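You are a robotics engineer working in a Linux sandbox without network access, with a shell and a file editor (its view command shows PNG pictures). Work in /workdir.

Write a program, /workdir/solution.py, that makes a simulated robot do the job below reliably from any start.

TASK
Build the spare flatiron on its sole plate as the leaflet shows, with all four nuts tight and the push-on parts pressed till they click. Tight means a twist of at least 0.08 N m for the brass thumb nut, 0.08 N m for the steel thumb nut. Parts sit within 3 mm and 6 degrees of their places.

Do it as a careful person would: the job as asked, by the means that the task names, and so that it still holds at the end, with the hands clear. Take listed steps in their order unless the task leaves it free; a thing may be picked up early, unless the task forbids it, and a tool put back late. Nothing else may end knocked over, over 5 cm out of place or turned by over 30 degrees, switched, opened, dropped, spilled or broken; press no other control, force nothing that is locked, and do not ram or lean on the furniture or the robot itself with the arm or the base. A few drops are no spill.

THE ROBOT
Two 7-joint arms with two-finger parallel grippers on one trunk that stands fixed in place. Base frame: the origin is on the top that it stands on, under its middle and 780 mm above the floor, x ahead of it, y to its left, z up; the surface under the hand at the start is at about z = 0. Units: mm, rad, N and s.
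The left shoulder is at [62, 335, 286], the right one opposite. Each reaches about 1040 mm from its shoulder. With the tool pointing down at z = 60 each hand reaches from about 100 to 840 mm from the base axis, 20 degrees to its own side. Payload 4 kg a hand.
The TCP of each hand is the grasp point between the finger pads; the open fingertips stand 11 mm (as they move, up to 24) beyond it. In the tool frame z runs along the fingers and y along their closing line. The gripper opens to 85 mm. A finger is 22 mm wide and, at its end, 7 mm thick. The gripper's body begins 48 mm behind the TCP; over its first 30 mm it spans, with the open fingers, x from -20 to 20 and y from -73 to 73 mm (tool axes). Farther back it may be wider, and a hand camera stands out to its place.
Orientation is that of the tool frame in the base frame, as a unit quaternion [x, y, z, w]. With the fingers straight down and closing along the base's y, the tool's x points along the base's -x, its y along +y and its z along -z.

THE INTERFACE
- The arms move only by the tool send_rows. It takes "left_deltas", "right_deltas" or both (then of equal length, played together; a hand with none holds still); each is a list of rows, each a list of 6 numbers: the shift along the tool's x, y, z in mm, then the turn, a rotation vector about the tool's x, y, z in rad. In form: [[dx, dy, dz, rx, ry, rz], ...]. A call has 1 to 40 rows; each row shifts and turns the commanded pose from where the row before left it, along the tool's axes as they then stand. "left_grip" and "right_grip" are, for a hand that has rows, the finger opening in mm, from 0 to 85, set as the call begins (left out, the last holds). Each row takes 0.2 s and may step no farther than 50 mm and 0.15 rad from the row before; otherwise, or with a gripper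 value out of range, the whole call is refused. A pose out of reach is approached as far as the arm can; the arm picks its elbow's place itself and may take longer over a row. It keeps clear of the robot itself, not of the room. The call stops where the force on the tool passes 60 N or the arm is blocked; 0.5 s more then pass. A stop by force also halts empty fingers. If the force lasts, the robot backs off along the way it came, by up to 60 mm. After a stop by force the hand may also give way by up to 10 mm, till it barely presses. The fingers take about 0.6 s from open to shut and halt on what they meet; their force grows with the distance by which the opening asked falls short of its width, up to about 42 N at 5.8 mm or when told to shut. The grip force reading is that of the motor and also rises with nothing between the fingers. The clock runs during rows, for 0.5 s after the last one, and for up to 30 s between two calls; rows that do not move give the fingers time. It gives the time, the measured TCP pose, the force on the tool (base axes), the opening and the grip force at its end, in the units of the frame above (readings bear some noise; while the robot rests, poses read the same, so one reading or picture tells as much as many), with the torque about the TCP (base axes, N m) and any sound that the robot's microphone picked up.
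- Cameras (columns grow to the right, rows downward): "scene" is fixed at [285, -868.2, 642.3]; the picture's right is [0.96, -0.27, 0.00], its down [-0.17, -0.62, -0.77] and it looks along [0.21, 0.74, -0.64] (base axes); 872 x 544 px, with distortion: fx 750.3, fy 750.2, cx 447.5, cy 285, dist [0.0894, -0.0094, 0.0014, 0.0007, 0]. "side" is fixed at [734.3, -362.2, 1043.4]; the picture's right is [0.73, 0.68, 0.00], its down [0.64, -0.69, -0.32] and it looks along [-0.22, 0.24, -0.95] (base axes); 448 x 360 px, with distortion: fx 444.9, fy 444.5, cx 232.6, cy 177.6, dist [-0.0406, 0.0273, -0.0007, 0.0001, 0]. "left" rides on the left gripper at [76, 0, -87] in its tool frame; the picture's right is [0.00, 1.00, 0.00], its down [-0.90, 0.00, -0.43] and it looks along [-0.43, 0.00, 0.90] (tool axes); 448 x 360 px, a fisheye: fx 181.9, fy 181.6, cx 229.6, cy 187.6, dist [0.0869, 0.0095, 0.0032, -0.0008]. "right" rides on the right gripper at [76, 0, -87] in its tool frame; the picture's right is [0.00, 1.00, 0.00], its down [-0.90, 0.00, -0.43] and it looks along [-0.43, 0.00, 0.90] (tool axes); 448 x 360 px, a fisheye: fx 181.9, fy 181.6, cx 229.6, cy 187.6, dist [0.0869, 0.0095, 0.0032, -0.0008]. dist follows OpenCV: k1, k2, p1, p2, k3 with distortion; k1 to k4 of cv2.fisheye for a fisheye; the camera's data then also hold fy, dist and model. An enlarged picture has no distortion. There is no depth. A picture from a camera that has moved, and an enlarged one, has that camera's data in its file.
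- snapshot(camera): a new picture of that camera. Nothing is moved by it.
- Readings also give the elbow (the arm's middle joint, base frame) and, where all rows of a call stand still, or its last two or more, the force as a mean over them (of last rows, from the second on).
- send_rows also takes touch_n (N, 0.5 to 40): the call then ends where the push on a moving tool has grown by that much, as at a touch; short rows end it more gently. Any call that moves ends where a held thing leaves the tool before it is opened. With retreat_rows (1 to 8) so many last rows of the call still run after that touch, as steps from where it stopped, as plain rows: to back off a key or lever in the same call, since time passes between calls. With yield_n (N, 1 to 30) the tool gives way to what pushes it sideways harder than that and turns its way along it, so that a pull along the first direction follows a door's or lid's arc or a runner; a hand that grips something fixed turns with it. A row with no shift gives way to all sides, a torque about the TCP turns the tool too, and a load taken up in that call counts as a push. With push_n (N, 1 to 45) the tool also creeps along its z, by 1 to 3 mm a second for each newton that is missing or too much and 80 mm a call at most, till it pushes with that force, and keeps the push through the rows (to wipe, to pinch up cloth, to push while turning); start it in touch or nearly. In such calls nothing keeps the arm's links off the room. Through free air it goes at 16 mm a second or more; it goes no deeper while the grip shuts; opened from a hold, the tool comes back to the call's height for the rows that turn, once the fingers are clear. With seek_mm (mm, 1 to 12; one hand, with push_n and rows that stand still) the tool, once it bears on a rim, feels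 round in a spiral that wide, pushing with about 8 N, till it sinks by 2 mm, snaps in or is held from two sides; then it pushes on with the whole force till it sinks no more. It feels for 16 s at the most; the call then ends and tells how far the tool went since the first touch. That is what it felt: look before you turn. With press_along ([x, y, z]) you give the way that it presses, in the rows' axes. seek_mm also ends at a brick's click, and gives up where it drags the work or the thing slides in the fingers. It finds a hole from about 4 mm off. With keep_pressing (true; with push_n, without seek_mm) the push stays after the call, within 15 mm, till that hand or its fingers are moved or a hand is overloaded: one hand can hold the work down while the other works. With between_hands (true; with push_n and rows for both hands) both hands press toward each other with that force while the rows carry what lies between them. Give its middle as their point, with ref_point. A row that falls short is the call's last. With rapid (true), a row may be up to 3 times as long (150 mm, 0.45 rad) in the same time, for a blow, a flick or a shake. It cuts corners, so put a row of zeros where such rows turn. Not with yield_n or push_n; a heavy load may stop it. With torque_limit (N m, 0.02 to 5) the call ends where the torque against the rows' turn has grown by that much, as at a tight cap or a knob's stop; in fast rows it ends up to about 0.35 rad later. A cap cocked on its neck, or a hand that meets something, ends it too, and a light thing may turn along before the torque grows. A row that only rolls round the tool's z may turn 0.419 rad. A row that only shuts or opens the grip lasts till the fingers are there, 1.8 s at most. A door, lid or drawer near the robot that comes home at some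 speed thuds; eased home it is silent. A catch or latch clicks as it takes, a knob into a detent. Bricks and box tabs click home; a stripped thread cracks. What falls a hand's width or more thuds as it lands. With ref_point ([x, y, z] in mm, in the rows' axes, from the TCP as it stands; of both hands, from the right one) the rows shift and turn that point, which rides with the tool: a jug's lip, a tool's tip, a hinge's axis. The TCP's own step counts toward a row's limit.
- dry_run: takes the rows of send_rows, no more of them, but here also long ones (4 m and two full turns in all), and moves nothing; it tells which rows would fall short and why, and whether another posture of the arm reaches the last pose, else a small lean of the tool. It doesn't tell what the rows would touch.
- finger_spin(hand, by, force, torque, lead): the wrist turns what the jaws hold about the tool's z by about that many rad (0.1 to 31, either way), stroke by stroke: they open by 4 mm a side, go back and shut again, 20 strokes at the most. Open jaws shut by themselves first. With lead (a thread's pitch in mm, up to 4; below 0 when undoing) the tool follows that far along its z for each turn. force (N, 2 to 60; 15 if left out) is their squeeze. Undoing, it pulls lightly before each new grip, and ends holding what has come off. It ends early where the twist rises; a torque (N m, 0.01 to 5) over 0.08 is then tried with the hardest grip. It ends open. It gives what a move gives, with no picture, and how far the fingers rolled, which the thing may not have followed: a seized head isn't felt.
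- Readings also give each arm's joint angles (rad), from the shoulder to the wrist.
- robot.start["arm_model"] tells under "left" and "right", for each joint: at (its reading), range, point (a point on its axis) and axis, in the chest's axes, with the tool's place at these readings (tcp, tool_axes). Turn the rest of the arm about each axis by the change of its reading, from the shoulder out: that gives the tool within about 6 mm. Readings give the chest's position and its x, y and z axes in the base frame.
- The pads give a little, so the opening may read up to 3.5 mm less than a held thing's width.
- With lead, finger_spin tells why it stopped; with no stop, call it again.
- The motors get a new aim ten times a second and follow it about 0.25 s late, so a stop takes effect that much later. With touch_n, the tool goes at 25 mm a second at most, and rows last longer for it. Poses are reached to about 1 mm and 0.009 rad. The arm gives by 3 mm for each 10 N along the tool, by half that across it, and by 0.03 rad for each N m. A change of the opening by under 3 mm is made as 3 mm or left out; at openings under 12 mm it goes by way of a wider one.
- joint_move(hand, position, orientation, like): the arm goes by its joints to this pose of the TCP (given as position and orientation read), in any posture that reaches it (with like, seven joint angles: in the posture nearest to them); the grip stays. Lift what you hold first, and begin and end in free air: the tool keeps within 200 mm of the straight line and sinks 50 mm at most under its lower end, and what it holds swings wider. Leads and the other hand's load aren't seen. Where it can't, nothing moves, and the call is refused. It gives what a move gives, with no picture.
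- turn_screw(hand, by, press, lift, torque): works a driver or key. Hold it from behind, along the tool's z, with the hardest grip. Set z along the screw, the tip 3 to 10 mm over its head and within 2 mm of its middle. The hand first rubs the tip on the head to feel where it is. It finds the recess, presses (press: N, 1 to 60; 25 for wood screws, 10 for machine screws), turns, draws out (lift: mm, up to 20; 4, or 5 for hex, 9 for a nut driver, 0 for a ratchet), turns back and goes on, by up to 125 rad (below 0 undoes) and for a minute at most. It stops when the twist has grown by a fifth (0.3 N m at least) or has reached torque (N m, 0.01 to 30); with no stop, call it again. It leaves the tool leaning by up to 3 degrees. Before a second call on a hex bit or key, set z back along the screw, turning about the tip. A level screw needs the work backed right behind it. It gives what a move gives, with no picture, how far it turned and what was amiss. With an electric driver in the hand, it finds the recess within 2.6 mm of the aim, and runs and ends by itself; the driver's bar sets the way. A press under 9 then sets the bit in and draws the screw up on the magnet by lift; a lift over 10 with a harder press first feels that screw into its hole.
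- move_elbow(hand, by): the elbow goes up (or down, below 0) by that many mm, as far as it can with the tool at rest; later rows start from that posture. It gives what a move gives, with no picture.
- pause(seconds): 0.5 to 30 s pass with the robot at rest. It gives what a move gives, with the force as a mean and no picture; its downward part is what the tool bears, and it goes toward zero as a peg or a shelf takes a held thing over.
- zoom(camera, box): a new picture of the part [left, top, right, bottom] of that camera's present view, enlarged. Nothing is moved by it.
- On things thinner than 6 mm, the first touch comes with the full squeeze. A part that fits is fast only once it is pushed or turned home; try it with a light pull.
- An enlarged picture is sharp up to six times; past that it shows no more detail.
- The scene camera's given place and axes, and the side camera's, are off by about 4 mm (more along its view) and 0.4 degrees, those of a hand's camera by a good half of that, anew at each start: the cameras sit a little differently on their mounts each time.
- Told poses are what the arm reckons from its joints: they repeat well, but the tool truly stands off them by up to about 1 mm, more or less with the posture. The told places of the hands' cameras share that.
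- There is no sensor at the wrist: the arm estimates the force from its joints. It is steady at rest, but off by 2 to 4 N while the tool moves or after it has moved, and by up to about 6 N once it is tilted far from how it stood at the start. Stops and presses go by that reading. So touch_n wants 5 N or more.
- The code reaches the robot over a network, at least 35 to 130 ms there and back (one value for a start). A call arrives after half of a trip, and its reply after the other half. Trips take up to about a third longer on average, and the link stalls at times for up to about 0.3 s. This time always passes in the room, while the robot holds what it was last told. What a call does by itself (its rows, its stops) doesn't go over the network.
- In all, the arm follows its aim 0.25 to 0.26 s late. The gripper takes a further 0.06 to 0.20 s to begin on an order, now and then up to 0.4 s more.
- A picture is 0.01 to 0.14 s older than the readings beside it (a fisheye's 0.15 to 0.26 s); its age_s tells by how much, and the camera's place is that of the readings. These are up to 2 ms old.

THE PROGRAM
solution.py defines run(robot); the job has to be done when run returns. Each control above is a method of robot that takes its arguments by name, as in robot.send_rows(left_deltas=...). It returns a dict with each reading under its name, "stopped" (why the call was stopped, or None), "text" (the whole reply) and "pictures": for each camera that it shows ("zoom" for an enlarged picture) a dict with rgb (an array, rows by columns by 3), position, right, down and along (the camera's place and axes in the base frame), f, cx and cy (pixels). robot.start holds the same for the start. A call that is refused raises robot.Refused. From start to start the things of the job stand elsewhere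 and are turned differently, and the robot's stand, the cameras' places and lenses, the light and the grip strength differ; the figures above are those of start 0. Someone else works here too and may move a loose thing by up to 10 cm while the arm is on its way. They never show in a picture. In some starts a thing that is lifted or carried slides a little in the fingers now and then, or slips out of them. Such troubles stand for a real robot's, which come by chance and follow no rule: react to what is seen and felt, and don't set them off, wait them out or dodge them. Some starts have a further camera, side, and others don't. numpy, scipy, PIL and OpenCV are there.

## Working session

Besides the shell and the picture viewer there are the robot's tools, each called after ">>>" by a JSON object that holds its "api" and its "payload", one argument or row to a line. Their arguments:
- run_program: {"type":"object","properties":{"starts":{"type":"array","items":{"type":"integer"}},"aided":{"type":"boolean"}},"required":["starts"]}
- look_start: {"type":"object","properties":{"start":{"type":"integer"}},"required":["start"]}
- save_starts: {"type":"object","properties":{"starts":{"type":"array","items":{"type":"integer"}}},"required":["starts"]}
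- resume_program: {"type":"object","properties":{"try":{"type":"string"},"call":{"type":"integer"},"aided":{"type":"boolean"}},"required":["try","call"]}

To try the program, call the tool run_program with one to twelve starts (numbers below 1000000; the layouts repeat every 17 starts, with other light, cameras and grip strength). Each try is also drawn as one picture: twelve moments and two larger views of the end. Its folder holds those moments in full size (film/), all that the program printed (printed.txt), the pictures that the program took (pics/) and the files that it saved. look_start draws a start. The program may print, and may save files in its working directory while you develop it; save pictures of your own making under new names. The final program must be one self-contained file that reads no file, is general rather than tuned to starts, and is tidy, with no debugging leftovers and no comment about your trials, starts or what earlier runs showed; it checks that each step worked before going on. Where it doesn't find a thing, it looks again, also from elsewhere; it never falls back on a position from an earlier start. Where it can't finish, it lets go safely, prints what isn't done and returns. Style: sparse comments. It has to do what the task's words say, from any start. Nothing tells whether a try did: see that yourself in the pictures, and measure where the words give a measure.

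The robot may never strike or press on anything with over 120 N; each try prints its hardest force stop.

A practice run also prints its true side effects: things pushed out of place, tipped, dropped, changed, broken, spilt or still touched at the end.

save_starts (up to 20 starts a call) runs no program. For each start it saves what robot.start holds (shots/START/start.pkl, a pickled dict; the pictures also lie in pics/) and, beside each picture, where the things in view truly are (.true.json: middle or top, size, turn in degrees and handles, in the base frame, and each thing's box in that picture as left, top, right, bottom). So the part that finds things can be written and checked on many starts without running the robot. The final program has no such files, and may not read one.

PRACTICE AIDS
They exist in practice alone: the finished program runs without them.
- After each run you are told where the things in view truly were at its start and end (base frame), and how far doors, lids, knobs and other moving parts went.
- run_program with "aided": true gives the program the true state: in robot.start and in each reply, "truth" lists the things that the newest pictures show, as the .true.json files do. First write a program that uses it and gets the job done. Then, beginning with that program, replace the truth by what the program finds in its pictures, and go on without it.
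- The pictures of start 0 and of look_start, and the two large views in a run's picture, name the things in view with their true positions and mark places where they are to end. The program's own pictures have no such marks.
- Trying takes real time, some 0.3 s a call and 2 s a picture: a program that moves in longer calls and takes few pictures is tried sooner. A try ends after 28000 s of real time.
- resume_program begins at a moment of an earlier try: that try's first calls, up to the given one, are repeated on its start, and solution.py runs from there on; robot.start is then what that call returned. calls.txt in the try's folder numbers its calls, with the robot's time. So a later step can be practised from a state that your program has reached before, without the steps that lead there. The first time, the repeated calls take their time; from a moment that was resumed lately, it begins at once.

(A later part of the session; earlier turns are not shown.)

```bash
cd /workdir && cat src/c_view.py
```

```text
class View:
    """A picture with its camera's pose and the bodies that may hide things in it."""

    def __init__(self, picture, camera, screens=()):
        self.rgb = picture['rgb']
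        self.f, self.cx, self.cy = picture['f'], picture['cx'], picture['cy']
        self.fy, self.dist = picture.get('fy', self.f), picture.get('dist')
        self.fisheye = picture.get('model') == 'fisheye'
        self.camera, self.screens = camera, list(screens)
        self.cache = {}

    @property
    def eye(self):
        return self.camera[:3, 3]

    def project(self, points):
        q = (np.asarray(points, float) - self.eye) @ self.camera[:3, :3]
        if self.fisheye:
            r = np.maximum(np.hypot(q[..., 0], q[..., 1]), 1e-9)
            a = np.arctan2(r, q[..., 2])
            k = a * np.polyval(np.r_[self.dist[::-1], 1], a * a) / r
        else:
            k = 1 / np.maximum(q[..., 2], 1e-3)
            if self.dist is not None:
                r2 = np.minimum((q[..., 0] ** 2 + q[..., 1] ** 2) * k * k, 2)
                k = k * (1 + self.dist[0] * r2 + self.dist[1] * r2 * r2)
        return np.stack([self.cx + self.f * k * q[..., 0], self.cy + self.fy * k * q[..., 1]], -1)

    def inside(self, uv, border=3):
        h, w = self.rgb.shape[:2]
        return ((uv[..., 0] > border) & (uv[..., 0] < w - 1 - border)
                & (uv[..., 1] > border) & (uv[..., 1] < h - 1 - border))

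    def shows(self, points, screens=()):
        seen = self.inside(self.project(points))
        for shape, T, margin in self.screens + list(screens):
            back = inv(T)
            local, eye = carry(back, points[seen]), carry(back, self.eye)
            low, high = shape.bounds
            rays = local - eye
            t = np.clip(rays @ ((low + high) / 2 - eye) / np.sum(rays * rays, 1), 0, 1)
            near = np.linalg.norm(eye + t[:, None] * rays - (low + high) / 2, axis=1) < np.linalg.norm(high - low) / 2 + 2
            if near.any():
                seen[np.flatnonzero(seen)[near]] = ~shape.blocks(local[near], eye, margin)
        return seen

    def grain(self, point):
        """Millimetres per pixel at the point."""
        ray = point - self.eye
        slant = 1 if self.fisheye else max(unit(ray) @ self.camera[:3, 2], 0.3) ** 1.5
        return np.linalg.norm(ray) * slant / self.f

    @staticmethod
    def pick(image, uv):
        flat = np.clip(uv.reshape(-1, 2), -9, 9000).astype(np.float32)
        n = len(flat)
        flat = np.resize(flat, (n // 512 + 1, 512, 2))
        out = cv2.remap(image, flat, None, cv2.INTER_LINEAR, borderMode=cv2.BORDER_REPLICATE)
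        return out.reshape(-1, image.shape[2])[:n].reshape(uv.shape[:-1] + (-1,))

    def tensor(self, blur):
        """Colour gradients as (xx - yy, 2 xy, xx + yy), per blur length."""
        blur = float(2 ** (np.round(2 * np.log2(np.clip(blur, 1, 8))) / 2))
        if blur not in self.cache:
            tone = cv2.GaussianBlur(self.rgb.astype(np.float32), (0, 0), blur)
            tone = cv2.transform(np.log(tone + 40), OPPONENT)
            gx, gy = (cv2.Sobel(tone, -1, a, b, scale=(blur + 0.5) / 8) for a, b in ((1, 0), (0, 1)))
            xx, yy, xy = (cv2.transform(g, np.ones((1, 3))) for g in (gx * gx, gy * gy, gx * gy))
            self.cache[blur] = cv2.merge([xx - yy, 2 * xy, xx + yy])
        return self.cache[blur]

    def across(self, points, tangents):
        """Directions across edges: in space, and as doubled angles in the picture."""
        normals = unit(np.cross(tangents, points - self.eye))
        t = unit(self.project(points + 0.1 * tangents) - self.project(points))
        return normals, np.c_[t[:, 1] ** 2 - t[:, 0] ** 2, -2 * t[:, 0] * t[:, 1]]

    def feel(self, points, tangents, reach):
        """For each edge point: its normal, the way to the best edge along it, and its strength."""
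        normals, double = self.across(points, tangents)
        grain = self.grain(points.mean(0))
        blur = max(1.0, reach / grain / 9)
        step = blur * grain * 0.7
        k = int(np.ceil(reach / step)) + 1
        s = np.arange(-k, k + 1) * step
        t = self.pick(self.tensor(blur), self.project(points[:, None] + s[:, None] * normals[:, None]))
        aligned = np.sum(t[..., :2] * double[:, None], -1)
        g = np.sqrt(np.maximum(aligned + t[..., 2], 0))
        strength = (np.maximum(aligned, 0) / (t[..., 2] + FAINT ** 2))[:, 1:-1]
        strength = strength * ((g[:, 1:-1] >= g[:, :-2]) & (g[:, 1:-1] > g[:, 2:]))
        merit = strength * np.exp(-(s[1:-1] / reach) ** 2) * (g[:, 1:-1] + 1e-6) ** 0.25
        i, j = np.arange(len(points)), merit.argmax(1)
        a, b, c = g[i, j], g[i, j + 1], g[i, j + 2]
        fine = np.clip((a - c) / np.minimum(a - 2 * b + c, -1e-9) / 2, -0.5, 0.5)
        return normals, s[j + 1] + fine * step, strength[i, j]


OPPONENT = np.array([[0.33, 0.34, 0.33], [1.0, -1.0, 0.0], [0.45, 0.45, -0.9]], np.float32)
FAINT = 0.02


def visible_edges(shape, T, view, screens=(), most=400):
    k = shape.contour(carry(inv(T), view.eye))
    k = k[view.shows(carry(T, shape.edges[k, :3]), screens)]
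    k = k[np.linspace(0, len(k) - 1, min(most, len(k))).astype(int)]
    e = shape.edges[k]
    return carry(T, e[:, :3]), e[:, 3:6] @ T[:3, :3].T, k


def edge_gaps(shape, T, views, reach, screens):
    """Visible edge points, their normals, the gaps to the pictures' edges, and weights."""
    rows = [np.zeros((0, 9))]
    for view in views:
        points, tangents, k = visible_edges(shape, T, view, screens)
        if len(points) > 3:
            grain = view.grain(points.mean(0))
            span = max(reach, 2.5 * grain)
            normals, gaps, strength = view.feel(points, tangents, span)
            weight = strength * np.maximum(0, 1 - (gaps / span / 1.2) ** 2) ** 2
            rows.append(np.c_[points, normals, gaps, weight, shape.edges[k, 13] / (0.15 ** 2 + grain ** 2) / 4])
    rows = np.vstack(rows)
    return rows[:, :3], rows[:, 3:6], rows[:, 6], rows[:, 7], rows[:, 8]


def fit(shape, T, views, reaches, spread, axes=np.eye(3), screens=(), pivot=None, start=None):
    """The pose near T at which the shape's edges meet the pictures'; spread is T's doubt in shift and turn."""
    pivot = np.mean(shape.bounds, 0) if pivot is None else pivot
    prior, now = 1 / np.square(spread), T if start is None else start
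    for reach in reaches:
        points, normals, gaps, weight, worth = edge_gaps(shape, now, views, reach, screens)
        centre = carry(now, pivot)
        J = np.c_[normals @ axes, np.cross(points - centre, normals) @ axes]
        gone = np.r_[(centre - carry(T, pivot)) @ axes, rotvec(now[:3, :3] @ T[:3, :3].T) @ axes]
        d = np.zeros(6)
        for _ in range(4):
            w = weight * worth / (1 + ((gaps - J @ d) / (reach / 3)) ** 2) / max(1, reach)
            d = np.linalg.solve(J.T @ (J * w[:, None]) + np.diag(prior), J.T @ (w * gaps) - prior * gone)
        R = turn(axes @ d[3:]) @ now[:3, :3]
        now = pose(R, centre + axes @ d[:3] - R @ pivot)
    return now


def support(shape, T, views, screens=(), reach=0.5):
    """The share of the shape's visible edges that the pictures bear out."""
    _, _, _, weight, worth = edge_gaps(shape, T, views, reach, screens)
    return float(weight @ worth / worth.sum()) if len(weight) > 10 else 0.0
```

```bash
cd /workdir && cat src/d_arm.py src/e_plan.py
```

```text
PITCH = np.arctan2(0.4307, 0.9025)
MOUNT = pose(np.array([Y, [-np.cos(PITCH), 0, -np.sin(PITCH)], [-np.sin(PITCH), 0, np.cos(PITCH)]]).T, (75.7, 0, -86.8))
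PAD_HALF, PAD_THICK, PAD_LENGTH = 11.0, 6.6, 37.5
SWIVELS = rad(np.arange(-60, 61, 15))


class Trouble(Exception):
    pass


def tip(width):
    """How far the fingertips stand beyond the TCP at this opening."""
    return 11 + np.sqrt(57.27 ** 2 - (width / 2 - 5.78) ** 2) - np.sqrt(57.27 ** 2 - 36.72 ** 2)


@lru_cache(None)
def pads(width):
    """The pads' edges, as the hand's camera sees them."""
    a, r, half = np.linspace(0, np.pi / 2, 5), 4.7, 10.92
    corner = np.c_[half - r + r * np.cos(a), r * np.sin(a) - r]
    outline = np.vstack([[[-half, -PAD_LENGTH], [half, -PAD_LENGTH]], corner, corner[::-1] * [-1, 1]])
    at, inner = pose(turn(X, np.pi / 2), (0, 0, tip(width))), width / 2 + 0.15
    shape = Shape(0.7).prism(outline, -inner - 6.55, -inner, at=at).prism(outline, inner, inner + 6.55, at=at)
    y, z = np.abs(shape.edges[:, 1]), shape.edges[:, 2] - tip(width)
    shape.edges = shape.edges[(z > -30) & ((y < inner + 6.4) | (z > -7))]
    return shape


@lru_cache(None)
def finger_screen(width):
    shape, end = Shape(50), tip(width)
    for side in (1, -1):
        shape.prism(oblong(11, 3.3, 0.1, 1) + [0, side * (width / 2 + 3.3)], end - 38, end)
        shape.prism(oblong(7.5, 4, 0.1, 1) + [0, side * (width / 2 + 10)], end - 38, end - 6)
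        shape.prism(oblong(17, 16, 0.1, 1) + [0, side * (width / 2 + 16)], -80, end - 37)
    return shape.prism(oblong(20, 35, 0.1, 1), -85, -47)


@lru_cache(None)
def gripper_balls(width, shut):
    """Balls (x, y, z, r) that fill the hand at an opening, with the fingers as long as they get at `shut`."""
    h, end = width / 2, tip(width)
    balls = [(x, h + y, tip(shut) - z, 0) for x in np.linspace(-PAD_HALF, PAD_HALF, 5) for y in (0, PAD_THICK)
             for z in (0, 5, 11, 19, 28, 37)]
    balls += [(x, h + 11, end - z, 2.7) for x in (-5, 0, 5) for z in (8.5, 16, 24, 32)]
    heel, pivot = np.array([h + 25.7, end - 51]), np.array([30.6, -83.1])
    knuckle = pivot + 0.556 * turn(Z, rad(-56))[:2, :2] @ (heel - pivot)
    toe, root = np.array([h + 7.8, end - 44.7]), np.array([12.7, -76.6])
    for side in (1, -1):
        balls += [(side * 7, *(heel + t * (knuckle - heel)), 7) for t in (0, 0.33, 0.66, 1)]
        balls += [(side * x, *(toe + t * (root - toe)), 6.5) for t, x in ((0, 8.5), (0.2, 9), (0.4, 13), (0.7, 13))]
        balls += [(side * 4, *(toe + heel) / 2, 7)]
    balls += [(0, 18, -60, 12), (0, 22, -85, 20), (62, 25, -150, 28)]
    balls += [(x, -y, z, r) for x, y, z, r in balls]
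    balls += [(0, 0, -60, 12), (-44, 0, -94, 19), (-44, 0, -108, 19), (81, 0, -98, 22), (0, 0, -130, 42)]
    return np.array(balls + [(0, 0, z, 46) for z in range(-170, -320, -35)])


def zyz(R, bend):
    """Angles about z, y and z that make up R; bend picks the sign of the middle one."""
    return (np.arctan2(bend * R[..., 1, 2], bend * R[..., 0, 2]), bend * np.arccos(np.clip(R[..., 2, 2], -1, 1)),
            np.arctan2(bend * R[..., 2, 1], -bend * R[..., 2, 0]))


class Rig:
    """The robot's calls and its latest readings."""

    def __init__(self, robot):
        self.robot, self.now = robot, robot.start
        self.arms = [Arm(self, side) for side in ('right', 'left')]

    def call(self, name, **args):
        reply = getattr(self.robot, name)(**args)
        trace(name, args, reply)  #dev
        if 'left_position' in reply:
            self.now = reply
        return reply


class Arm:
    def __init__(self, rig, side):
        self.rig, self.side = rig, side
        start, model = rig.now, rig.now['arm_model'][side]
        joints = np.array(model['point'])
        self.chest = np.array(start['chest axes']).T
        self.shoulder = start['chest position'] + self.chest @ [*joints[0, :2], joints[1, 2]]
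        links = np.diff([*joints[1::2], model['tcp']], axis=0)
        self.upper, self.fore, self.hand = np.linalg.norm(links, axis=1)
        self.senses = np.ones(7)
        self.senses[::2] = np.sign(np.sum(np.array(model['axis'])[::2] * [Z, *links], 1))
        self.limits = np.array(model['range'])
        self.aim, self.mount, self.lens = self.pose, MOUNT, start['pictures'][side]

    def reading(self, name):
        return np.array(self.rig.now[f'{self.side}_{name}'])

    @property
    def pose(self):
        return pose(Rotation.from_quat(self.reading('orientation')).as_matrix(), self.reading('position'))

    @property
    def width(self):
        return float(self.reading('width'))

    def solve(self, poses, swivels=SWIVELS):
        """For each pose, swivel and wrist bend: joint angles, their room to the limits, and the elbow and wrist."""
        R = (self.chest.T @ poses[:, :3, :3])[:, None]
        wrist = ((poses[:, :3, 3] - self.shoulder) @ self.chest)[:, None] - self.hand * R[..., 2]
        d = np.linalg.norm(wrist, axis=-1, keepdims=True)
        line = wrist / d
        across = unit(np.cross(Z, line))
        along = np.minimum((self.upper ** 2 - self.fore ** 2 + d * d) / (2 * d), self.upper - 0.01)
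        s = np.asarray(swivels)[..., None]
        elbow = along * line + np.sqrt(self.upper ** 2 - along ** 2) * (np.cos(s) * np.cross(line, across) + np.sin(s) * across)
        u, f = unit(elbow), unit(wrist - elbow)
        n = unit(np.cross(u, f))
        upper, fore = (np.stack([np.cross(n, v), n, v], -1) for v in (u, f))
        a1, a2, a3 = zyz(upper, np.where(upper[..., 2, 0] < 0, 1, -1))
        a4 = np.arccos(np.clip(np.sum(u * f, -1), -1, 1))
        rest = np.swapaxes(fore, -1, -2) @ R @ turn(Z, np.pi)
        q = np.concatenate([np.stack([a1, a2, a3, a4, a5, a6, a7], -1) * self.senses
                            for a5, a6, a7 in (zyz(rest, 1), zyz(rest, -1))], 1)
        room = np.minimum(q - self.limits[:, 0], self.limits[:, 1] - q).min(-1)
        room = np.minimum(room, np.tile(a4, 2) - 0.2)
        room = np.where(d[..., 0] < self.upper + self.fore, room, -1)
        elbow, wrist = (np.tile(np.broadcast_to(v, u.shape), (1, 2, 1)) @ self.chest.T + self.shoulder for v in (elbow, wrist))
        return q, room, elbow, wrist

    def rows(self, poses, step):
        rows, A = [], self.aim
        for B in poses:
            w, d = rotvec(A[:3, :3].T @ B[:3, :3]), B[:3, 3] - A[:3, 3]
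            n = max(1, int(np.ceil(max(np.linalg.norm(d) / step, np.linalg.norm(w) / 0.145) - 1e-6)))
            rows += [[*map(float, d @ A[:3, :3] @ turn(w * i / n) / n), *map(float, w / n)] for i in range(n)]
            A = B
        return rows

    def can_follow(self, poses):
        """Whether the arm, as it stands, can go along these poses."""
        poses = [poses[i] for i in np.unique(np.linspace(0, len(poses) - 1, 14).round().astype(int))]
        rows, A = [], self.aim
        for B in poses:
            rows.append([*map(float, (B[:3, 3] - A[:3, 3]) @ A[:3, :3]), *map(float, rotvec(A[:3, :3].T @ B[:3, :3]))])
            A = B
        return 'short' not in self.rig.call('dry_run', **{f'{self.side}_deltas': rows})['text']

    def move(self, *poses, grip=None, step=45.0, still=0, loaded=False, **options):
        rows = self.rows(poses, step) + [[0.0] * 6] * still
        if grip is not None:
            options[f'{self.side}_grip'] = float(np.clip(grip, 0, 85))
        pieces = int(np.ceil(len(rows) / 40))
        for k in range(pieces):
            piece = rows[k * len(rows) // pieces:(k + 1) * len(rows) // pieces]
            reply = self.rig.call('send_rows', **{f'{self.side}_deltas': piece}, **options)
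            if reply['stopped']:
                break
        self.aim = poses[-1] if poses else self.aim
        if reply['stopped'] or not loaded:
            self.follow(reply['stopped'] or 'push_n' in options)
        return reply

    def follow(self, lost=False):
        """Keep the reckoning of the commanded pose in step with the readings."""
        now = self.pose
        distance, twist = apart(self.aim, now)
        share = 1 if lost or distance > 2 or twist > 0.03 else 0.3
        self.aim = moved(self.aim, share * (now - self.aim)[:3, 3], share * rotvec(now[:3, :3] @ self.aim[:3, :3].T))

    def grip(self, width):
        return self.move(grip=width, still=1)

    def press(self, forces):
        """Pushes down with each force in turn, steering the side load to nothing; tells whether it clicked."""
        rest, zero = self.aim, self.reading('contact_force')
        load, give, clicked = np.zeros(3), 0.33, False
        slant = -0.14 * unit((rest[:3, 3] - self.shoulder) * [1, 1, 0]) - Z
        for force in forces:
            depth = np.clip((force - load[2]) * give, 0, 8)
            reply = self.move(moved(self.aim, depth * slant + load * [0.12, 0.12, 0]), step=1.5, still=2, loaded=True)
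            load = self.reading('contact_force') - zero
            clicked = 'click' in reply['text']
            say('press', force, load, (self.aim - rest)[:3, 3], (self.pose - rest)[:3, 3], self.width, clicked)  #dev
            if clicked or reply['stopped'] or self.pose[2, 3] < rest[2, 3] - 12:
                break
            if load[2] > 8:
                give = np.clip((self.aim - self.pose)[2, 3] / -load[2], 0.15, 0.55)
        self.move(pose(rest[:3, :3], np.r_[rest[:2, 3], self.pose[2, 3]]), step=4, still=1)
        return clicked

    def roll(self, start, by, rate, grip, **options):
        """From the start pose, turns the hand about its own axis once the fingers have moved; gives how far."""
        n = int(np.ceil(abs(by) / rate))
        rows = [[0.0] * 6] + self.rows([start], 5) + [[0.0] * 5 + [float(by / n)]] * n
        reply = self.rig.call('send_rows', **{f'{self.side}_deltas': rows, f'{self.side}_grip': float(grip)}, **options)
        self.aim = start @ pose(turn(Z, by))
        self.follow(reply['stopped'])
        return by + wrap(rotvec(start[:3, :3].T @ self.pose[:3, :3])[2] - by), reply['stopped']

    def raise_elbow(self, height):
        sag = height - self.reading('elbow')[2]
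        if sag > 30:
            self.rig.call('move_elbow', hand=self.side, by=float(sag))
            self.follow()

    def swing_to(self, T, like):
        try:
            self.rig.call('joint_move', hand=self.side, position=[*map(float, T[:3, 3])], like=[*map(float, like)],
                          orientation=[*map(float, Rotation.from_matrix(T[:3, :3]).as_quat())])
        except self.rig.robot.Refused:
            return False
        self.aim = T
        self.follow()
        return apart(T, self.pose)[0] < 10

    def look(self, point, radius):
        """An enlarged picture of what lies round the point, or None if it is out of view."""
        lens = View(self.lens, self.pose @ self.mount)
        middle, half = lens.project(point), max(radius / lens.grain(point), 16)
        if not lens.inside(middle, 8) or angle(point - lens.eye, lens.camera[:3, 2]) > 1.05:
            return None
        box = np.clip(np.r_[middle - half, middle + half], 0, np.tile(lens.rgb.shape[1::-1], 2))
        picture = self.rig.call('zoom', camera=self.side, box=[int(round(b)) for b in box])['pictures']['zoom']
        axes = np.array([picture[k] for k in ('right', 'down', 'along')]).T
        tool = pose(Rotation.from_matrix(axes @ MOUNT[:3, :3].T).as_matrix(), self.reading('position'))
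        view = View(picture, tool @ self.mount, [(finger_screen(round(self.width)), tool, 0.6)])
        view.tool = tool
        view.width, view.side = self.width, self.side  #dev
        return view

    def calibrate(self):
        """Finds where the camera sits on the hand, from pictures of the fingers."""
        shots = []
        for width in (85, 55, 25):
            self.move(grip=width, still=5)
            for side in (1, -1):
                view = self.look(carry(self.pose, [0, side * (width / 2 + 3), tip(width) - 12]), 24)
                view.screens = []
                shots.append((view, pads(width)))
        gone = np.zeros(6)
        for reach in (4, 3, 2.5, 2, 1.5, 1, 0.7, 0.5, 0.4, 0.3):
            mount = moved(MOUNT, gone[:3], gone[3:])
            found = []
            for view, shape in shots:
                view.camera = mount
                found.append(edge_gaps(shape, np.eye(4), [view], reach, ()))
            points, normals, gaps, weight, worth = map(np.concatenate, zip(*found))
            J = -np.c_[normals, np.cross(points - mount[:3, 3], normals)]
            prior, d = 1 / np.r_[[5.0] * 3, [0.004 if reach < 1.2 else 1e-4] * 3] ** 2, np.zeros(6)
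            for _ in range(4):
                w = weight * worth / (1 + ((gaps - J @ d) / (reach / 3)) ** 2)
                d = np.linalg.solve(J.T @ (J * w[:, None]) + np.diag(prior), J.T @ (w * gaps) - prior * gone)
            gone += d
        self.mount = moved(MOUNT, gone[:3], gone[3:])
        say('calibration', self.side, gone[:3], np.degrees(gone[3:]), weight.mean())  #dev
        return weight.mean() > 0.3


PITCHES = rad(np.array([0, 12, -12, 23, -23, 33, -33, 39, -39, 45, -45, 51, -51, 56, -56]))
HEADINGS = rad(np.arange(0, 360, 15))
SLACK, GAP = 10, 1.0


def lifted(T, height):
    return moved(T, (0, 0, height))


def backed(T, distance):
    return T @ shift(0, 0, -distance)


def between(A, B, long_way, step):
    """Poses from A to B with the hand's lean and heading changing evenly."""
    leans = [swing(-Z, T[:3, 2]) for T in (A, B)]
    a, b = (heading(S.T @ T[:3, 0]) for S, T in zip(leans, (A, B)))
    d = wrap(b - a)
    d -= long_way * np.copysign(2 * np.pi, d)
    u, v = map(rotvec, leans)
    n = int(max(np.linalg.norm((B - A)[:3, 3]) / step, (abs(d) + np.linalg.norm(v - u)) / 0.135)) + 1
    return np.array([pose(turn(u + t * (v - u)) @ downward(a + t * d), (A + t * (B - A))[:3, 3])
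                     for t in np.linspace(0, 1, n + 1)])


def arch(heights):
    """The lowest concave line over these heights."""
    out, k = np.array(heights, float), np.arange(len(heights))
    for i in k:
        for j in k[i + 2:]:
            out[i:j] = np.maximum(out[i:j], np.interp(k[i:j], [i, j], [heights[i], heights[j]]))
    return out


class Grasp:
    def __init__(self, body, hold, T, merit):
        self.body, self.hold, self.merit = body, hold, merit
        self.inner = inv(body.pose) @ T
        self.opening = min(hold.width + SLACK, 85)
        self.arm = self.goal = None

    @property
    def pose(self):
        return self.body.pose @ self.inner

    @property
    def sink(self):
        """How far the fingertips reach below the part's base."""
        ends = [(x, y * self.hold.width / 2, tip(self.hold.width)) for x in (PAD_HALF, -PAD_HALF) for y in (1, -1)]
        return -carry(self.inner, ends)[:, 2].min()


class World:
    """The board, all that is known to stand on or round it, and the ways between."""

    def __init__(self, arms, T, half):
        self.arms, self.half, self.bodies = arms, np.array(half), []
        self.board = Body(Kind('board', Shape(4).prism(oblong(*half, 1, 1), -BOARD_THICKNESS, 0, 'wood'), []), T)
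        hx, hy = half
        behind = Shape(500).loft([ring(oblong(260, 150, 1, 1) + [0, hy + 175], -9),
                                  ring(oblong(260, 90, 1, 1) + [0, hy + 235], 310)])
        behind.prism(oblong(150, hy + 200, 1, 1) + [hx + 220, 200], -9, 110)
        behind.prism(oblong(200, 150, 1, 1) + [hx - 50, hy + 220], -9, 110)
        self.behind = Body(Kind('surroundings', behind, []), T)
        post = Kind('arm base', Shape(500).lathe([(58, 0), (58, 340)], n=12), [])
        self.posts = [Body(post, shift(*arm.shoulder[:2], 0)) for arm in arms]

    def floor(self, points, margin=1.2):
        local = carry(inv(self.board.pose), points)
        top = self.board.pose[2, 3]
        return np.where((np.abs(local[..., :2]) < self.half + margin).all(-1), top, top - BOARD_THICKNESS)

    def clearance(self, poses, balls, skip=(), cap=8.0, bodies=None):
        """For each pose, how far the balls that ride with it stay from everything."""
        points = carry_all(poses, balls[:, :3]) if balls.ndim == 2 else balls[..., :3]
        radii = np.broadcast_to(balls[..., 3], points.shape[:2])
        gaps = np.full(radii.shape, float(cap))
        for body in [self.board, self.behind, *self.posts, *self.bodies] if bodies is None else bodies:
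            if body in skip:
                continue
            if body is self.board:
                gaps = np.minimum(gaps, points[..., 2] - radii - body.pose[2, 3] + BOARD_THICKNESS)
            corners = carry(body.pose, body.shape.corners)
            near = points[..., 2] - radii < corners[:, 2].max() + cap
            for k in (0, 1):
                near &= (points[..., k] + radii > corners[:, k].min() - cap) & (points[..., k] - radii < corners[:, k].max() + cap)
            if near.any():
                gaps[near] = np.minimum(gaps[near], body.shape.distance(carry(inv(body.pose), points[near])) - radii[near])
        return gaps.min(1)

    def postures(self, arm, poses):
        """The best joint angles for each pose, and their merit (below 0: none will do)."""
        q, room, elbow, wrist = arm.solve(poses)
        merit = np.minimum(room, 0.55) + 0.45 - 0.22 * np.abs(np.tile(SWIVELS, 2)) - 0.12 * (q[..., 5] < 0)
        merit -= np.maximum(0, 0.3 - np.abs(q[..., 5]))
        good = room > 0.09
        links = [wrist[good] + t * (elbow - wrist)[good] for t in (0.2, 0.45, 0.7, 1)] + [(elbow[good] + arm.shoulder) / 2]
        balls = np.concatenate([np.stack(links, 1), np.full((good.sum(), 5, 1), 65.0)], -1)
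        good[good] = (self.clearance(None, balls, bodies=[self.behind]) > 0) & (balls[..., 2].min(1) > 170)
        merit = np.where(good, np.maximum(merit, 0.01), -1)
        i, k = np.arange(len(poses)), merit.argmax(1)
        return q[i, k], merit[i, k], elbow[i, k]

    def route(self, arm, goal, balls, skip, step):
        """Paths from the hand to the goal, as low as is safe, the likelier first."""
        options = []
        for long_way in (0, 1):
            path = between(arm.aim, goal, long_way, step)
            room = arm.solve(path, SWIVELS[3:6])[1]
            room = room[:, :3] if arm.reading('joint angles')[5] > 0 else room[:, 3:]
            q7 = arm.solve(path, [0.0])[0][:, 0, 6]
            jumps = np.abs(np.diff(q7)).max() > 2
            options.append((jumps + (room.max(1).min() < 0.05) + 0.5 * long_way, path))
        for _, path in sorted(options, key=lambda o: o[0]):
            raises = np.r_[0:100:10, 100:260:25]
            grid = np.array([lifted(T, h) for T in path for h in raises])
            tight = self.clearance(grid, balls, skip, 15).reshape(len(path), -1) < 14
            need = np.where(tight, np.r_[raises[1:], raises[-1]], 0).max(1)
            need = np.maximum(need, np.maximum(np.r_[need[1:], 0], np.r_[0, need[:-1]]))
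            over = [lifted(T, h) for T, h in zip(path, arch(need))]
            yield over[:1] * (2 if need[0] else 0) + over[1:] + ([over[-1], goal] if need[-1] else [])

    def grasps(self, body, wanted, shallow):
        """Ways to pinch the body; wanted(hold, lean) picks by the angle between the hand and the part's axis."""
        R, found = body.pose[:3, :3], []
        for hold in body.kind.holds:
            if hold.line is None:
                level = unit(np.cross(Z, R[:, 2])) if body.tilt > 0.05 else unit(np.cross(R[:, 2], X))
                lines = [turn(R[:, 2], a) @ level for a in HEADINGS]
            else:
                lines = [R @ hold.line, -R @ hold.line]
            for line in lines:
                if abs(line[2]) > 0.55:
                    continue
                down = unit(line * line[2] - Z)
                ways = [turn(line, a) @ down for a in PITCHES]
                if abs(line @ R[:, 2]) < 0.01 and body.tilt < 0.7:
                    ways = [-R[:, 2]] + [w for w in ways if angle(w, -R[:, 2]) > 0.05]
                for way in ways:
                    if wanted(hold, angle(way, -R[:, 2])):
                        found += self.pad_places(body, hold, np.c_[np.cross(line, way), line, way], shallow)
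        return found

    def pad_places(self, body, hold, R, shallow):
        """For a hand turned to R, the best depth at each offset along the pads' width."""
        middle = carry(body.pose, hold.middle)
        x, _, z = ((carry(body.pose, hold.patch) - middle) @ R).T
        s, e = np.meshgrid(np.arange(-12, 12.1, 2), np.arange(-2, 14.1, 0.5), indexing='ij')
        inside = (np.abs(x - s[..., None]) < PAD_HALF - 0.4) & (z < e[..., None] - 0.2)
        n = np.maximum(inside.sum(-1), 1)
        mx, mz = inside @ x / n, inside @ z / n
        cover = np.sqrt(12 * np.maximum(inside @ (x * x + z * z) / n - mx * mx - mz * mz, 0))
        bite = np.minimum(e - mz, PAD_HALF - np.abs(mx - s))
        ends = [(a, side * (hold.width / 2 + b), 0) for a in (-PAD_HALF, 0, PAD_HALF) for side in (1, -1)
                for b in (0, SLACK / 2, SLACK / 2 + PAD_THICK)]
        ends = middle + (np.stack([s, 0 * s, e], -1)[..., None, :] + ends) @ R.T
        sink = -carry(inv(body.pose), ends)[..., 2].min(-1)
        good = (ends[..., 2] - self.floor(ends) > GAP).all(-1) & (cover > 3.5) & (bite > 1.1)
        merit = np.minimum(cover, 16) / 4 + np.minimum(bite, 5) / 1.5 - np.abs(s) / 15 - e / 50
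        merit = np.where(good, merit - shallow * np.maximum(sink + GAP, 0), -99)
        return [Grasp(body, hold, pose(R, middle + R @ [s[i, j], 0, e[i, j] - tip(hold.width)]), merit[i, j])
                for i, j in enumerate(merit.argmax(1)) if merit[i, j] > 0]

    def rate(self, arm, poses, grasp, skip=(), lift=0.0):
        """The merit of standing at each pose with the fingers parted (-99: not possible)."""
        merit = self.postures(arm, poses)[1]
        good = merit > 0
        above = np.array([lifted(T, lift) if lift else backed(T, 45) for T in poses[good]]).reshape(-1, 4, 4)
        merit[good] = np.minimum(merit[good], self.postures(arm, above)[1])
        good = merit > 0
        balls = gripper_balls(grasp.opening, grasp.hold.width)
        free = np.zeros(len(poses))
        ground = self.clearance(poses[good], balls, bodies=[self.board])
        body = self.clearance(poses[good], balls[balls[:, 3] > 5], bodies=[self.board]) - 2
        free[good] = np.min([self.clearance(poses[good], balls, [self.board, *skip], 5), body, np.where(ground > 0.5, 5, 0)], 0)
        return np.where(good & (free > 0.6), 4 * merit + 2 * np.sqrt(np.maximum(free, 0)), -99)

    def choose(self, grasps, goals, active, lift):
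        """The best of the grasps, with an arm and one of goals(grasp), a list of (pose of the part, bonus)."""
        options = []
        for arm in self.arms:
            for hold in {g.hold for g in grasps}:
                same = [g for g in grasps if g.hold is hold]
                poses = np.array([g.pose for g in same])
                for g, T, merit in zip(same, poses, self.rate(arm, poses, same[0])):
                    if merit > 0:
                        ease = (arm is active) * (1.2 - 0.35 * apart(arm.aim, T)[1]) - 1.2 * angle(T[:3, 2], -Z)
                        ease += 2.5 * (arm is self.arms[0])
                        options.append((g.merit + merit + ease, arm, g))
        best, seen = (-50, None), {}
        for merit, arm, g in sorted(options, key=lambda o: -o[0]):
            if merit + 8.5 < best[0] or len(seen) > 150:
                break
            flat = pose(turn(Z, -heading(g.inner[:3, 1]))) if g.body.kind.turns == 0 else np.eye(4)
            key = arm.side, (flat @ g.inner).round(1).tobytes()
            if key not in seen:
                places, bonus = goals(g, flat)
                merits = self.rate(arm, places @ g.inner, g, [g.body], lift) + bonus if len(places) else [-99]
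                seen[key] = np.max(merits), places[np.argmax(merits)] @ inv(flat) if len(places) else None
            if merit + seen[key][0] > best[0]:
                best = merit + seen[key][0], (g, arm, seen[key][1] @ flat)
        if best[1] is None:
            return None
        g, g.arm, g.goal = best[1]
        return g
```

```bash
cd /workdir && cat src/g_job.py
```

```text
def at_rest(kind, R):
    """The nearest way for the part to rest on something level."""
    up = R[2]
    if kind.turns == 0 and abs(up[2]) < 0.75:
        face = unit(up * [1, 1, 0])
    else:
        face = np.eye(3)[np.abs(up).argmax()] * np.sign(up[np.abs(up).argmax()])
    return swing(R @ face, Z) @ R


def resting(kind, R, place):
    """The pose with this turn that has the part's middle over the place and its underside on it."""
    return pose(R, np.r_[place[:2] - (R @ kind.middle)[:2], place[2] - (kind.shape.corners @ R[2]).min()])


class Builder:
    def __init__(self, rig, world, sole):
        self.rig, self.world, self.sole = rig, world, sole
        self.active, self.built, self.fixed = None, {}, [sole]

    def screens(self, *but):
        return [(b.shape, b.pose, 0.3) for b in self.world.bodies if b not in but]

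    def park(self, arm):
        side = np.sign(arm.shoulder[1])
        T = pose(downward(side * 0.4), arm.shoulder + [300, side * 130, 45])
        if apart(arm.aim, T)[0] > 20:
            self.travel(arm, T)

    def take_over(self, arm):
        if arm is not self.active:
            for other in self.rig.arms:
                if other is not arm:
                    self.park(other)
            self.active = arm

    def travel(self, arm, goal, grasp=None, grip=None, still=0):
        """Takes the hand to the goal, over whatever lies between."""
        width = max(arm.width, grip or 0)
        balls, skip = gripper_balls(5 * round(width / 5), 5 * round(min(arm.width, grip or 85) / 5)), []
        if grasp:
            corners = carry(inv(grasp.inner), grasp.body.shape.corners)
            corners = corners[np.linspace(0, len(corners) - 1, min(len(corners), 70)).astype(int)]
            balls, skip = np.vstack([balls, np.c_[corners, np.ones(len(corners))]]), [grasp.body]
        self.mind_elbow(arm)
        posture = self.world.postures(arm, goal[None])[0][0]
        change = np.abs(posture - arm.reading('joint angles'))
        if abs(posture[1]) < 0.3:
            change[:3] *= 0.4
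        step = 30 if grasp else 45
        if grasp or change.max() < 1.0:
            for path in self.world.route(arm, goal, balls, skip, step):
                if arm.can_follow(path):
                    return self.go(arm, *path, grip=grip, step=step, still=still)
        height = 60 + max(carry(b.pose, b.shape.corners)[:, 2].max() for b in self.world.bodies if b not in skip)
        start, end = (lifted(T, max(0, height - (carry(T, balls[:, :3])[:, 2] - balls[:, 3]).min())) for T in (arm.aim, goal))
        if start[2, 3] > arm.aim[2, 3] or grip is not None:
            self.go(arm, start, grip=grip, step=step)
        if not arm.swing_to(end, posture):
            raise Trouble('the arm found no way')
        self.go(arm, goal, step=step, still=still)

    def mind_elbow(self, arm):
        arm.raise_elbow(self.world.postures(arm, arm.aim[None])[2][0, 2])

    def go(self, arm, *poses, **options):
        reply = arm.move(*poses, **options)
        if reply['stopped'] or apart(arm.pose, poses[-1])[0] > 6:
            raise Trouble(reply['stopped'] or 'the hand fell short')

    def vantage(self, arm, hover, offsets, balls, skip=()):
        """Of the poses at these offsets (hand's axes) from the hover, those that the hand can take."""
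        poses = np.array([lifted(T, max(0, hover[2, 3] - T[2, 3])) for T in (hover @ shift(*o) for o in offsets)])
        halfway = np.array([moved(T, (hover - T)[:3, 3] / 2) for T in poses])
        free = np.minimum(*(self.world.clearance(p, balls, skip) for p in (poses, halfway)))
        return poses[(self.world.postures(arm, poses)[1] > 0) & (free > 3)]

    def observe(self, arm, kind, T):
        if kind.radius < 40:
            spots = [(kind.middle, kind.radius + 7)]
        else:
            spots = [((x, 0, kind.size[2] * (0.5 if kind is HANDLE else 1)), 46 if kind is HANDLE else 40) for x in (48, -52)]
        return [view for view in (arm.look(carry(T, p), r) for p, r in spots) if view]

    # Planning

    def seat_of(self, step):
        return (self.built[step.host] if step.host else self.sole).pose @ step.seat

    def plan_seat(self, step, body):
        kind = body.kind
        straight = kind.turns or kind.fit == 'screw' or body.tilt < 0.7

        def wanted(hold, lean):
            return hold is kind.holds[0] and (lean < 0.01 if straight else 0.6 < lean < 1.6)

        def goals(grasp, flat):
            spins = [0, np.pi][:kind.turns] or HEADINGS
            places = np.array([self.seat_of(step) @ pose(turn(Z, a)) @ flat for a in spins])
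            return places, 0

        grasps = [g for g in self.world.grasps(body, wanted, 9) if g.sink < 0.05 - GAP]
        return self.world.choose(grasps, goals, self.active, step.rise + 12)

    def spots(self, body):
        """Free places on the board, well within reach."""
        world = self.world
        hx, hy = world.half - 45 - 0.4 * body.kind.radius
        places = carry(world.board.pose, [(x, y, 0) for x in np.arange(-hx, hx, 20) for y in np.arange(-hy, hy, 20)])
        free = np.min([b.shape.distance(carry(inv(b.pose), places + [0, 0, 6])) for b in world.bodies if b is not body], 0)
        away = np.linalg.norm(places - self.sole.pose[:3, 3], axis=1)
        merit = np.minimum(free - body.kind.radius, 45) - away / 12
        chosen = []
        for k in np.argsort(-merit):
            if free[k] > min(body.kind.radius + 15, 45) and all(np.linalg.norm(places[k] - c) > 70 for c in chosen):
                chosen.append(places[k])
                if len(chosen) == 4:
                    break
        return chosen

    def plan_move(self, body, stand):
        """A grasp and a free place to put the part down: upright, or as it lies now but handier."""
        kind, spots = body.kind, self.spots(body)
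        R = np.eye(3) if stand else at_rest(kind, body.pose[:3, :3])
        places = np.array([resting(kind, turn(Z, a) @ R, p) for p in spots for a in HEADINGS[::2]])
        bonus = np.repeat(-0.2 * np.arange(len(spots)), 12)
        outline = np.c_[kind.shape.corners[::5], np.zeros(len(kind.shape.corners[::5]))]
        bonus = np.where(self.world.clearance(places, outline, bodies=[b for b in self.world.bodies if b is not body], cap=20) > 12, bonus, -99)
        if abs(R[2, 2]) < 0.5:
            tops = places[:, :3, 2]
            hands = np.array([pose(np.c_[np.cross(np.cross(Z, t), -unit(t + Z)), np.cross(Z, t), -unit(t + Z)], T[:3, 3])
                              for t, T in zip(tops, places)])
            bonus += 5 * np.max([self.world.postures(arm, hands @ pose(turn(Z, a)))[1]
                                 for arm in self.rig.arms for a in (0, np.pi)], 0) - 5

        def wanted(hold, lean):
            if stand:
                return lean < 1.0 and (hold.line is None or hold.line[2] == 0)
            return hold.line is None or abs(hold.line @ R[2]) < 0.1

        def goals(grasp, flat):
            here = places
            if kind.turns == 0 and grasp.hold.line is None:
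                line = places[0][:3, :3] @ grasp.inner[:3, 1]
                roll = np.arctan2(-line[2], np.cross(places[0][:3, 2], line)[2])
                here = places @ (flat if R[2, 2] > 0.5 else pose(turn(Z, wrap(2 * roll) / 2)))
            ends = [(x, y * grasp.hold.width / 2, tip(grasp.hold.width)) for x in (PAD_HALF, -PAD_HALF) for y in (1, -1)]
            drop = max(0, spots[0][2] + GAP - carry(here[0] @ grasp.inner, ends)[:, 2].min())
            return np.array([lifted(T, drop) for T in here]), bonus - 0.1 * drop

        grasps = self.world.grasps(body, wanted, 0.5 if stand else 0)
        return self.world.choose(grasps, goals, self.active, 30) if spots else None

    def plan(self, step, body):
        """The next grasp, and whether it takes the part to its seat."""
        kind = body.kind
        flipped = body.pose @ pose(turn(X, np.pi), (0, 0, kind.size[2]))
        if kind.reversible and body.tilt > np.pi / 2:
            body.pose, flipped = flipped, body.pose
        grasp = self.plan_seat(step, body)
        if grasp:
            return grasp, True
        if body.tilt > 0.7:
            grasp = self.plan_move(body, True)
            if not grasp and kind.reversible:
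                body.pose = flipped
                grasp = self.plan_move(body, True)
        return grasp or self.plan_move(body, False), False

    # Picking

    def measure(self, grasp):
        """Brings the hand over the part and fits its pose anew; tells whether it is still there."""
        arm, body = grasp.arm, grasp.body
        hover = self.hover(grasp)
        balls = gripper_balls(grasp.opening, grasp.opening)
        aside = self.vantage(arm, hover, [(-55, 0, -10), (0, 50, -10), (0, -50, -10), (0, 0, -60)], balls)
        self.take_over(arm)
        views = []
        for T in [*aside[:1], hover]:
            if views:
                self.go(arm, T, still=3)
            else:
                self.travel(arm, T, grip=grasp.opening, still=3)
            views += self.observe(arm, body.kind, body.pose)
        screens = self.screens(body)
        fits = [fit(body.shape, T, views, (4, 3, 2, 1.5, 1, 0.7, 0.5, 0.5), [4, 4, 0.6, 0.02, 0.02, 0.1], screens=screens)
                for T in getattr(body, 'guesses', [body.pose])]
        scores = [support(body.shape, T, views, screens) for T in fits]
        T = fits[int(np.argmax(scores))]
        say('measure', body.kind.name, (carry(T, body.kind.middle) - body.middle), np.degrees(rotvec(T[:3, :3] @ body.pose[:3, :3].T)), np.array(scores))  #dev
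        show('pick ' + body.kind.name, views, [(body, T)])  #dev
        level = at_rest(body.kind, T[:3, :3])
        if apart(pose(level), pose(T[:3, :3]))[1] < 0.035:
            T = pose(level, carry(T, body.kind.middle) - level @ body.kind.middle)
        if body.kind.turns == 0:
            middle = carry(T, body.kind.middle)
            R = swing(body.pose[:3, 2], T[:3, 2]) @ body.pose[:3, :3]
            T = pose(R, middle - R @ body.kind.middle)
        body.pose = T
        body.guesses = [T]
        return max(scores) > 0.25

    def hover(self, grasp):
        depth = (carry(inv(grasp.inner), grasp.body.shape.corners)[:, 2]).min()
        return backed(grasp.pose, np.clip(tip(grasp.hold.width) - depth + 14, 30, 65))

    def pick(self, grasp):
        arm, body, hold = grasp.arm, grasp.body, grasp.hold
        self.go(arm, self.hover(grasp), backed(grasp.pose, 25), grip=grasp.opening)
        arm.move(grasp.pose, step=5, touch_n=8)
        if apart(arm.pose, grasp.pose)[0] > 2:
            raise Trouble('the fingers met something')
        arm.grip(0)
        say('grip', arm.width, arm.reading('finger_force'), arm.reading('contact_force'), (inv(grasp.pose) @ arm.pose)[:3, 3])  #dev
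        if abs(arm.width - hold.width) > 4:
            raise Trouble('the fingers did not close on the part')
        held = inv(arm.pose) @ body.pose
        line = held[:3, :3] @ hold.line if hold.line is not None else unit(Y - held[:3, 2] * held[1, 2])
        R = swing(line * np.sign(line[1]), Y) @ held[:3, :3]
        grasp.inner = inv(pose(R, carry(held, hold.middle) * [1, 0, 1] - R @ hold.middle))

    def check_hold(self, grasp, views):
        """Fits the part's pose in the hand."""
        for view in views:
            view.camera, view.screens = grasp.arm.mount, [(view.screens[0][0], np.eye(4), 0.6)]
        body, was = grasp.body, inv(grasp.inner)
        T = fit(body.shape, was, views, (2, 1.5, 1, 0.7, 0.5, 0.5), [0.6, 0.3, 0.4, 0.006, 0.02, 0.006], pivot=grasp.hold.middle)
        free = fit(body.shape, was, views, (3, 2, 1.5, 1, 0.7, 0.5, 0.5), [5, 2, 5, 0.1, 0.2, 0.1], pivot=grasp.hold.middle)  #dev
        for F in (T, free): say('held', carry(F, grasp.hold.middle) - carry(was, grasp.hold.middle), np.degrees(rotvec(F[:3, :3] @ was[:3, :3].T)), support(body.shape, F, views), grasp.arm.width)  #dev
        show('held ' + body.kind.name, views, [(body, T)])  #dev
        grasp.inner = inv(T)

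    def let_go(self, grasp):
        arm = grasp.arm
        grasp.body.pose = arm.pose @ inv(grasp.inner)
        arm.move(grip=grasp.opening, still=2)
        self.go(arm, self.hover(grasp), still=3)

    def put_down(self, grasp):
        arm, body = grasp.arm, grasp.body
        self.travel(arm, lifted(grasp.goal, 15) @ grasp.inner, grasp, still=3)
        self.check_hold(grasp, self.observe(arm, body.kind, arm.pose @ inv(grasp.inner)))
        arm.move(lifted(grasp.goal, -3) @ grasp.inner, step=3, touch_n=6)
        self.let_go(grasp)
        body.pose = resting(body.kind, at_rest(body.kind, body.pose[:3, :3]), np.r_[body.middle[:2], self.world.board.pose[2, 3]])
        body.guesses = [body.pose]

    # Seating

    def aim_at_pins(self, step, grasp, spin):
        """Looks at the pins from both sides and fits the pose of the part that bears them."""
        arm, body = grasp.arm, grasp.body
        host = self.built[step.host] if step.host else self.sole
        hover = lifted(self.seat_of(step) @ spin, step.rise + 12) @ grasp.inner
        out = 28 + (body.kind.size[1] if body.kind.radius > 40 else grasp.hold.width) * 0.65
        offsets = [(0, out, 0), (0, -out, 0), (-out, 0, 0), (0, out, -30), (0, -out, -30), (0, 0, -50)]
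        places = self.vantage(arm, hover, offsets, gripper_balls(grasp.opening, grasp.hold.width), [body])[:2]
        views = []
        for T in sorted(places, key=lambda T: apart(T, arm.aim)[0]):
            if views:
                self.go(arm, T, step=30, still=3)
            else:
                self.travel(arm, T, grasp, still=3)
            pins = carry(host.pose, step.pins - [0, 0, 4])
            if np.linalg.norm(pins[0] - pins[-1]) < 40:
                pins = [pins.mean(0)]
            for view in filter(None, (arm.look(p, 16 if len(step.pins) == len(pins) else 26) for p in pins)):
                view.screens.append((body.shape, view.tool @ inv(grasp.inner), 1.0))
                views.append(view)
        screens = self.screens(host, body)
        yaw = 0.01 if len(step.pins) > 1 else 1e-4
        T = fit(host.shape, host.pose, views, (2.5, 2, 1.5, 1, 0.7, 0.5, 0.4), [1.5, 1.5, 0.7, 1e-4, 1e-4, yaw],
                screens=screens, pivot=step.pins.mean(0))
        say('pins', carry(T, step.pins.mean(0)) - carry(host.pose, step.pins.mean(0)), np.degrees(rotvec(T[:3, :3] @ host.pose[:3, :3].T)), support(host.shape, T, views, screens))  #dev
        show('pins ' + body.kind.name, views, [(host, T)], screens)  #dev
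        change = T @ inv(host.pose)
        for other in self.fixed:
            other.pose = change @ other.pose

    def offset(self, step, grasp):
        """Where the held part's base is, from its seat."""
        return (grasp.arm.pose @ inv(grasp.inner) - self.seat_of(step))[:3, 3]

    def seat(self, name, step, grasp):
        arm, body = grasp.arm, grasp.body
        spin = pose((inv(self.seat_of(step)) @ grasp.goal)[:3, :3])
        self.aim_at_pins(step, grasp, spin)
        self.go(arm, lifted(self.seat_of(step) @ spin, step.rise + 8) @ grasp.inner, step=30, still=3)
        self.check_hold(grasp, self.observe(arm, body.kind, arm.pose @ inv(grasp.inner)))
        home = self.seat_of(step) @ spin
        self.go(arm, lifted(home, step.rise + 3) @ grasp.inner, step=4)
        say('over', self.offset(step, grasp), arm.reading('contact_force'))  #dev
        arm.move(lifted(home, -4) @ grasp.inner, step=4, touch_n=6)
        say('touch', self.offset(step, grasp), arm.reading('contact_force'))  #dev
        clicked = body.kind.fit == 'push' and arm.press((8, 16, 24))
        self.let_go(grasp)
        if body.kind.fit == 'push' and not clicked:
            clicked = self.press_home(arm, body)
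        views = self.observe(arm, body.kind, body.pose)
        screens = self.screens(body)
        T = fit(body.shape, body.pose, views, (2, 1.5, 1, 0.7, 0.5), [0.4, 0.4, 2, 0.02, 0.02, 0.02], screens=screens)
        say('seated', (T - home)[:3, 3], np.degrees(rotvec(T[:3, :3] @ home[:3, :3].T)), support(body.shape, T, views, screens))  #dev
        show('seated ' + body.kind.name, views, [(body, T)], screens)  #dev
        body.pose = pose(home[:3, :3], T[:3, 3])
        self.built[name] = body
        self.fixed.append(body)

    def press_home(self, arm, body):
        """Presses on the part's top with the shut fingertips."""
        top = body.shape.corners[:, 2].max() if body.kind is not HANDLE else 64
        point = np.r_[carry(body.pose, (0, 0, 0))[:2], carry(body.pose, (0, 0, top))[2] + tip(0)]
        poses = np.array([pose(downward(a), point) for a in HEADINGS])
        merit = self.world.postures(arm, poses)[1] + self.world.clearance(poses, gripper_balls(0, 0), [body], 4) / 4
        merit -= [0.2 * apart(arm.aim, T)[1] for T in poses]
        T = poses[merit.argmax()]
        self.travel(arm, lifted(T, 25), grip=arm.width)
        self.go(arm, lifted(T, 8), grip=0, step=6, still=2)
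        arm.move(lifted(T, -6), step=3, touch_n=6)
        say('top', (arm.pose - T)[:3, 3])  #dev
        clicked = arm.press((12, 22, 32, 42, 50))
        self.go(arm, lifted(T, 25), step=10)
        arm.move(grip=40, still=3)
        return clicked

    # Tightening

    def plan_strokes(self, body, hub, balls):
        """The arm, the first heading and the length of the longest strokes that meet nothing."""
        yaws = np.arange(63) * 2 * np.pi / 63
        poses = np.array([pose(downward(-a), hub) for a in yaws])
        free = np.min([self.world.clearance(p, balls, [body]) for p in (poses, poses + shift(0, 0, 12) - np.eye(4))], 0) > 2
        options = []
        for arm in self.rig.arms:
            q, room = (v[:, 0] for v in arm.solve(poses, [0.0])[:2])
            good = np.tile(free & (room > 0.45), 2)
            for k in range(len(yaws)):
                n = min(np.argmin(np.r_[good[k:], False]) - 1, 28)
                merit = n + 12 * (arm is self.rig.arms[0]) - abs(q[(k + n // 2) % len(yaws), 6])
                if n > 5:
                    options.append((merit, arm, -yaws[k], n * yaws[1]))
        if not options:
            raise Trouble('there is no room to turn the nut')
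        return max(options, key=lambda o: o[0])[1:]

    def inspect(self, arm, body, hover, guesses, spread):
        """Fits a part's pose from pictures taken at and beside the hover pose."""
        balls = gripper_balls(5 * round(arm.width / 5), 25)
        views = []
        for T in [*self.vantage(arm, hover, [(-45, 0, -5), (0, 45, -5), (0, -45, -5), (0, 0, -60)], balls)[:1], hover]:
            self.travel(arm, T, still=3)
            views += self.observe(arm, body.kind, body.pose)
        screens = self.screens(body)
        fits = [fit(body.shape, T, views, (3, 2.5, 2, 1.5, 1, 0.7, 0.5, 0.5), spread, screens=screens) for T in guesses]
        scores = [support(body.shape, T, views, screens) for T in fits]
        show('inspect ' + body.kind.name, views, [(body, fits[np.argmax(scores)])], screens)  #dev
        return fits[np.argmax(scores)], max(scores)

    def tighten(self, name):
        """Turns the nut a turn farther than its height allows; it is tight when it has stayed behind, at its seat."""
        step, body = LEAFLET[name], self.built[name]
        width, seat = step.kind.holds[0].width, self.seat_of(step)
        opening, level = width + 8, seat[2, 3] + 2 + tip(width)
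        arm, yaw, stroke = self.plan_strokes(body, np.r_[body.pose[:2, 3], level], gripper_balls(opening, width))
        self.take_over(arm)
        say('strokes', arm.side, np.degrees(yaw), stroke)  #dev
        due = np.inf
        for _ in range(4):
            start = pose(downward(yaw), np.r_[body.pose[:2, 3], level])
            hover = lifted(start, step.kind.size[2] + 14)
            self.travel(arm, hover, grip=opening)
            guesses = [lifted(seat, h) for h in (0, 2.5, 5)]
            body.pose, score = self.inspect(arm, body, hover, guesses, [2, 2, 3, 1e-3, 1e-3, 1e-3])
            height = (body.pose - seat)[2, 3]
            say('nut', (body.pose - seat)[:3, 3], score, due)  #dev
            if due + 0.5 < height < 1.2:
                return
            start[:2, 3] = body.pose[:2, 3]
            self.go(arm, start, step=6)
            due, gone = -1.0, 0.0
            while height - gone * THREAD / (2 * np.pi) > due:
                turned = arm.roll(start, stroke, 0.3, width - 3)[0]
                arm.roll(start @ pose(turn(Z, turned)), -turned, 0.3, opening)
                self.mind_elbow(arm)
                gone += max(turned, 0.3)
            arm.roll(start, min(stroke, 0.9), 0.06, 0)
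            twist_test(self, arm, width)  #dev
            arm.move(grip=opening, still=4)
            self.go(arm, lifted(arm.aim, hover[2, 3] - level), step=15)
        raise Trouble('the nut did not come tight')

    def build(self, name):
        step = LEAFLET[name]
        body = min((b for b in self.world.bodies if b.kind is step.kind and b not in self.fixed), key=lambda b: b.tilt)
        for _ in range(4):
            grasp, direct = self.plan(step, body)
            if grasp is None:
                raise Trouble('no grasp')
            if not self.measure(grasp):
                raise Trouble('not there')
            grasp, direct = self.plan(step, body)
            if grasp is None:
                raise Trouble('no grasp')
            distance, twist = apart(grasp.arm.aim, self.hover(grasp))
            if distance > 25 or twist > 0.4:
                self.measure(grasp)
            say('plan', name, direct, grasp.arm.side, 'tool', grasp.pose[:3, 2], 'inner', grasp.inner[:3, 3], 'goal', (grasp.goal @ grasp.inner)[:3, [0, 2]].T.ravel())  #dev
            self.pick(grasp)
            if direct:
                self.seat(name, step, grasp)
                checkpoint('on ' + name, self)  #dev
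                return self.tighten(name) if step.kind.fit == 'screw' else None
            self.put_down(grasp)
        raise Trouble('no way to the seat')
```

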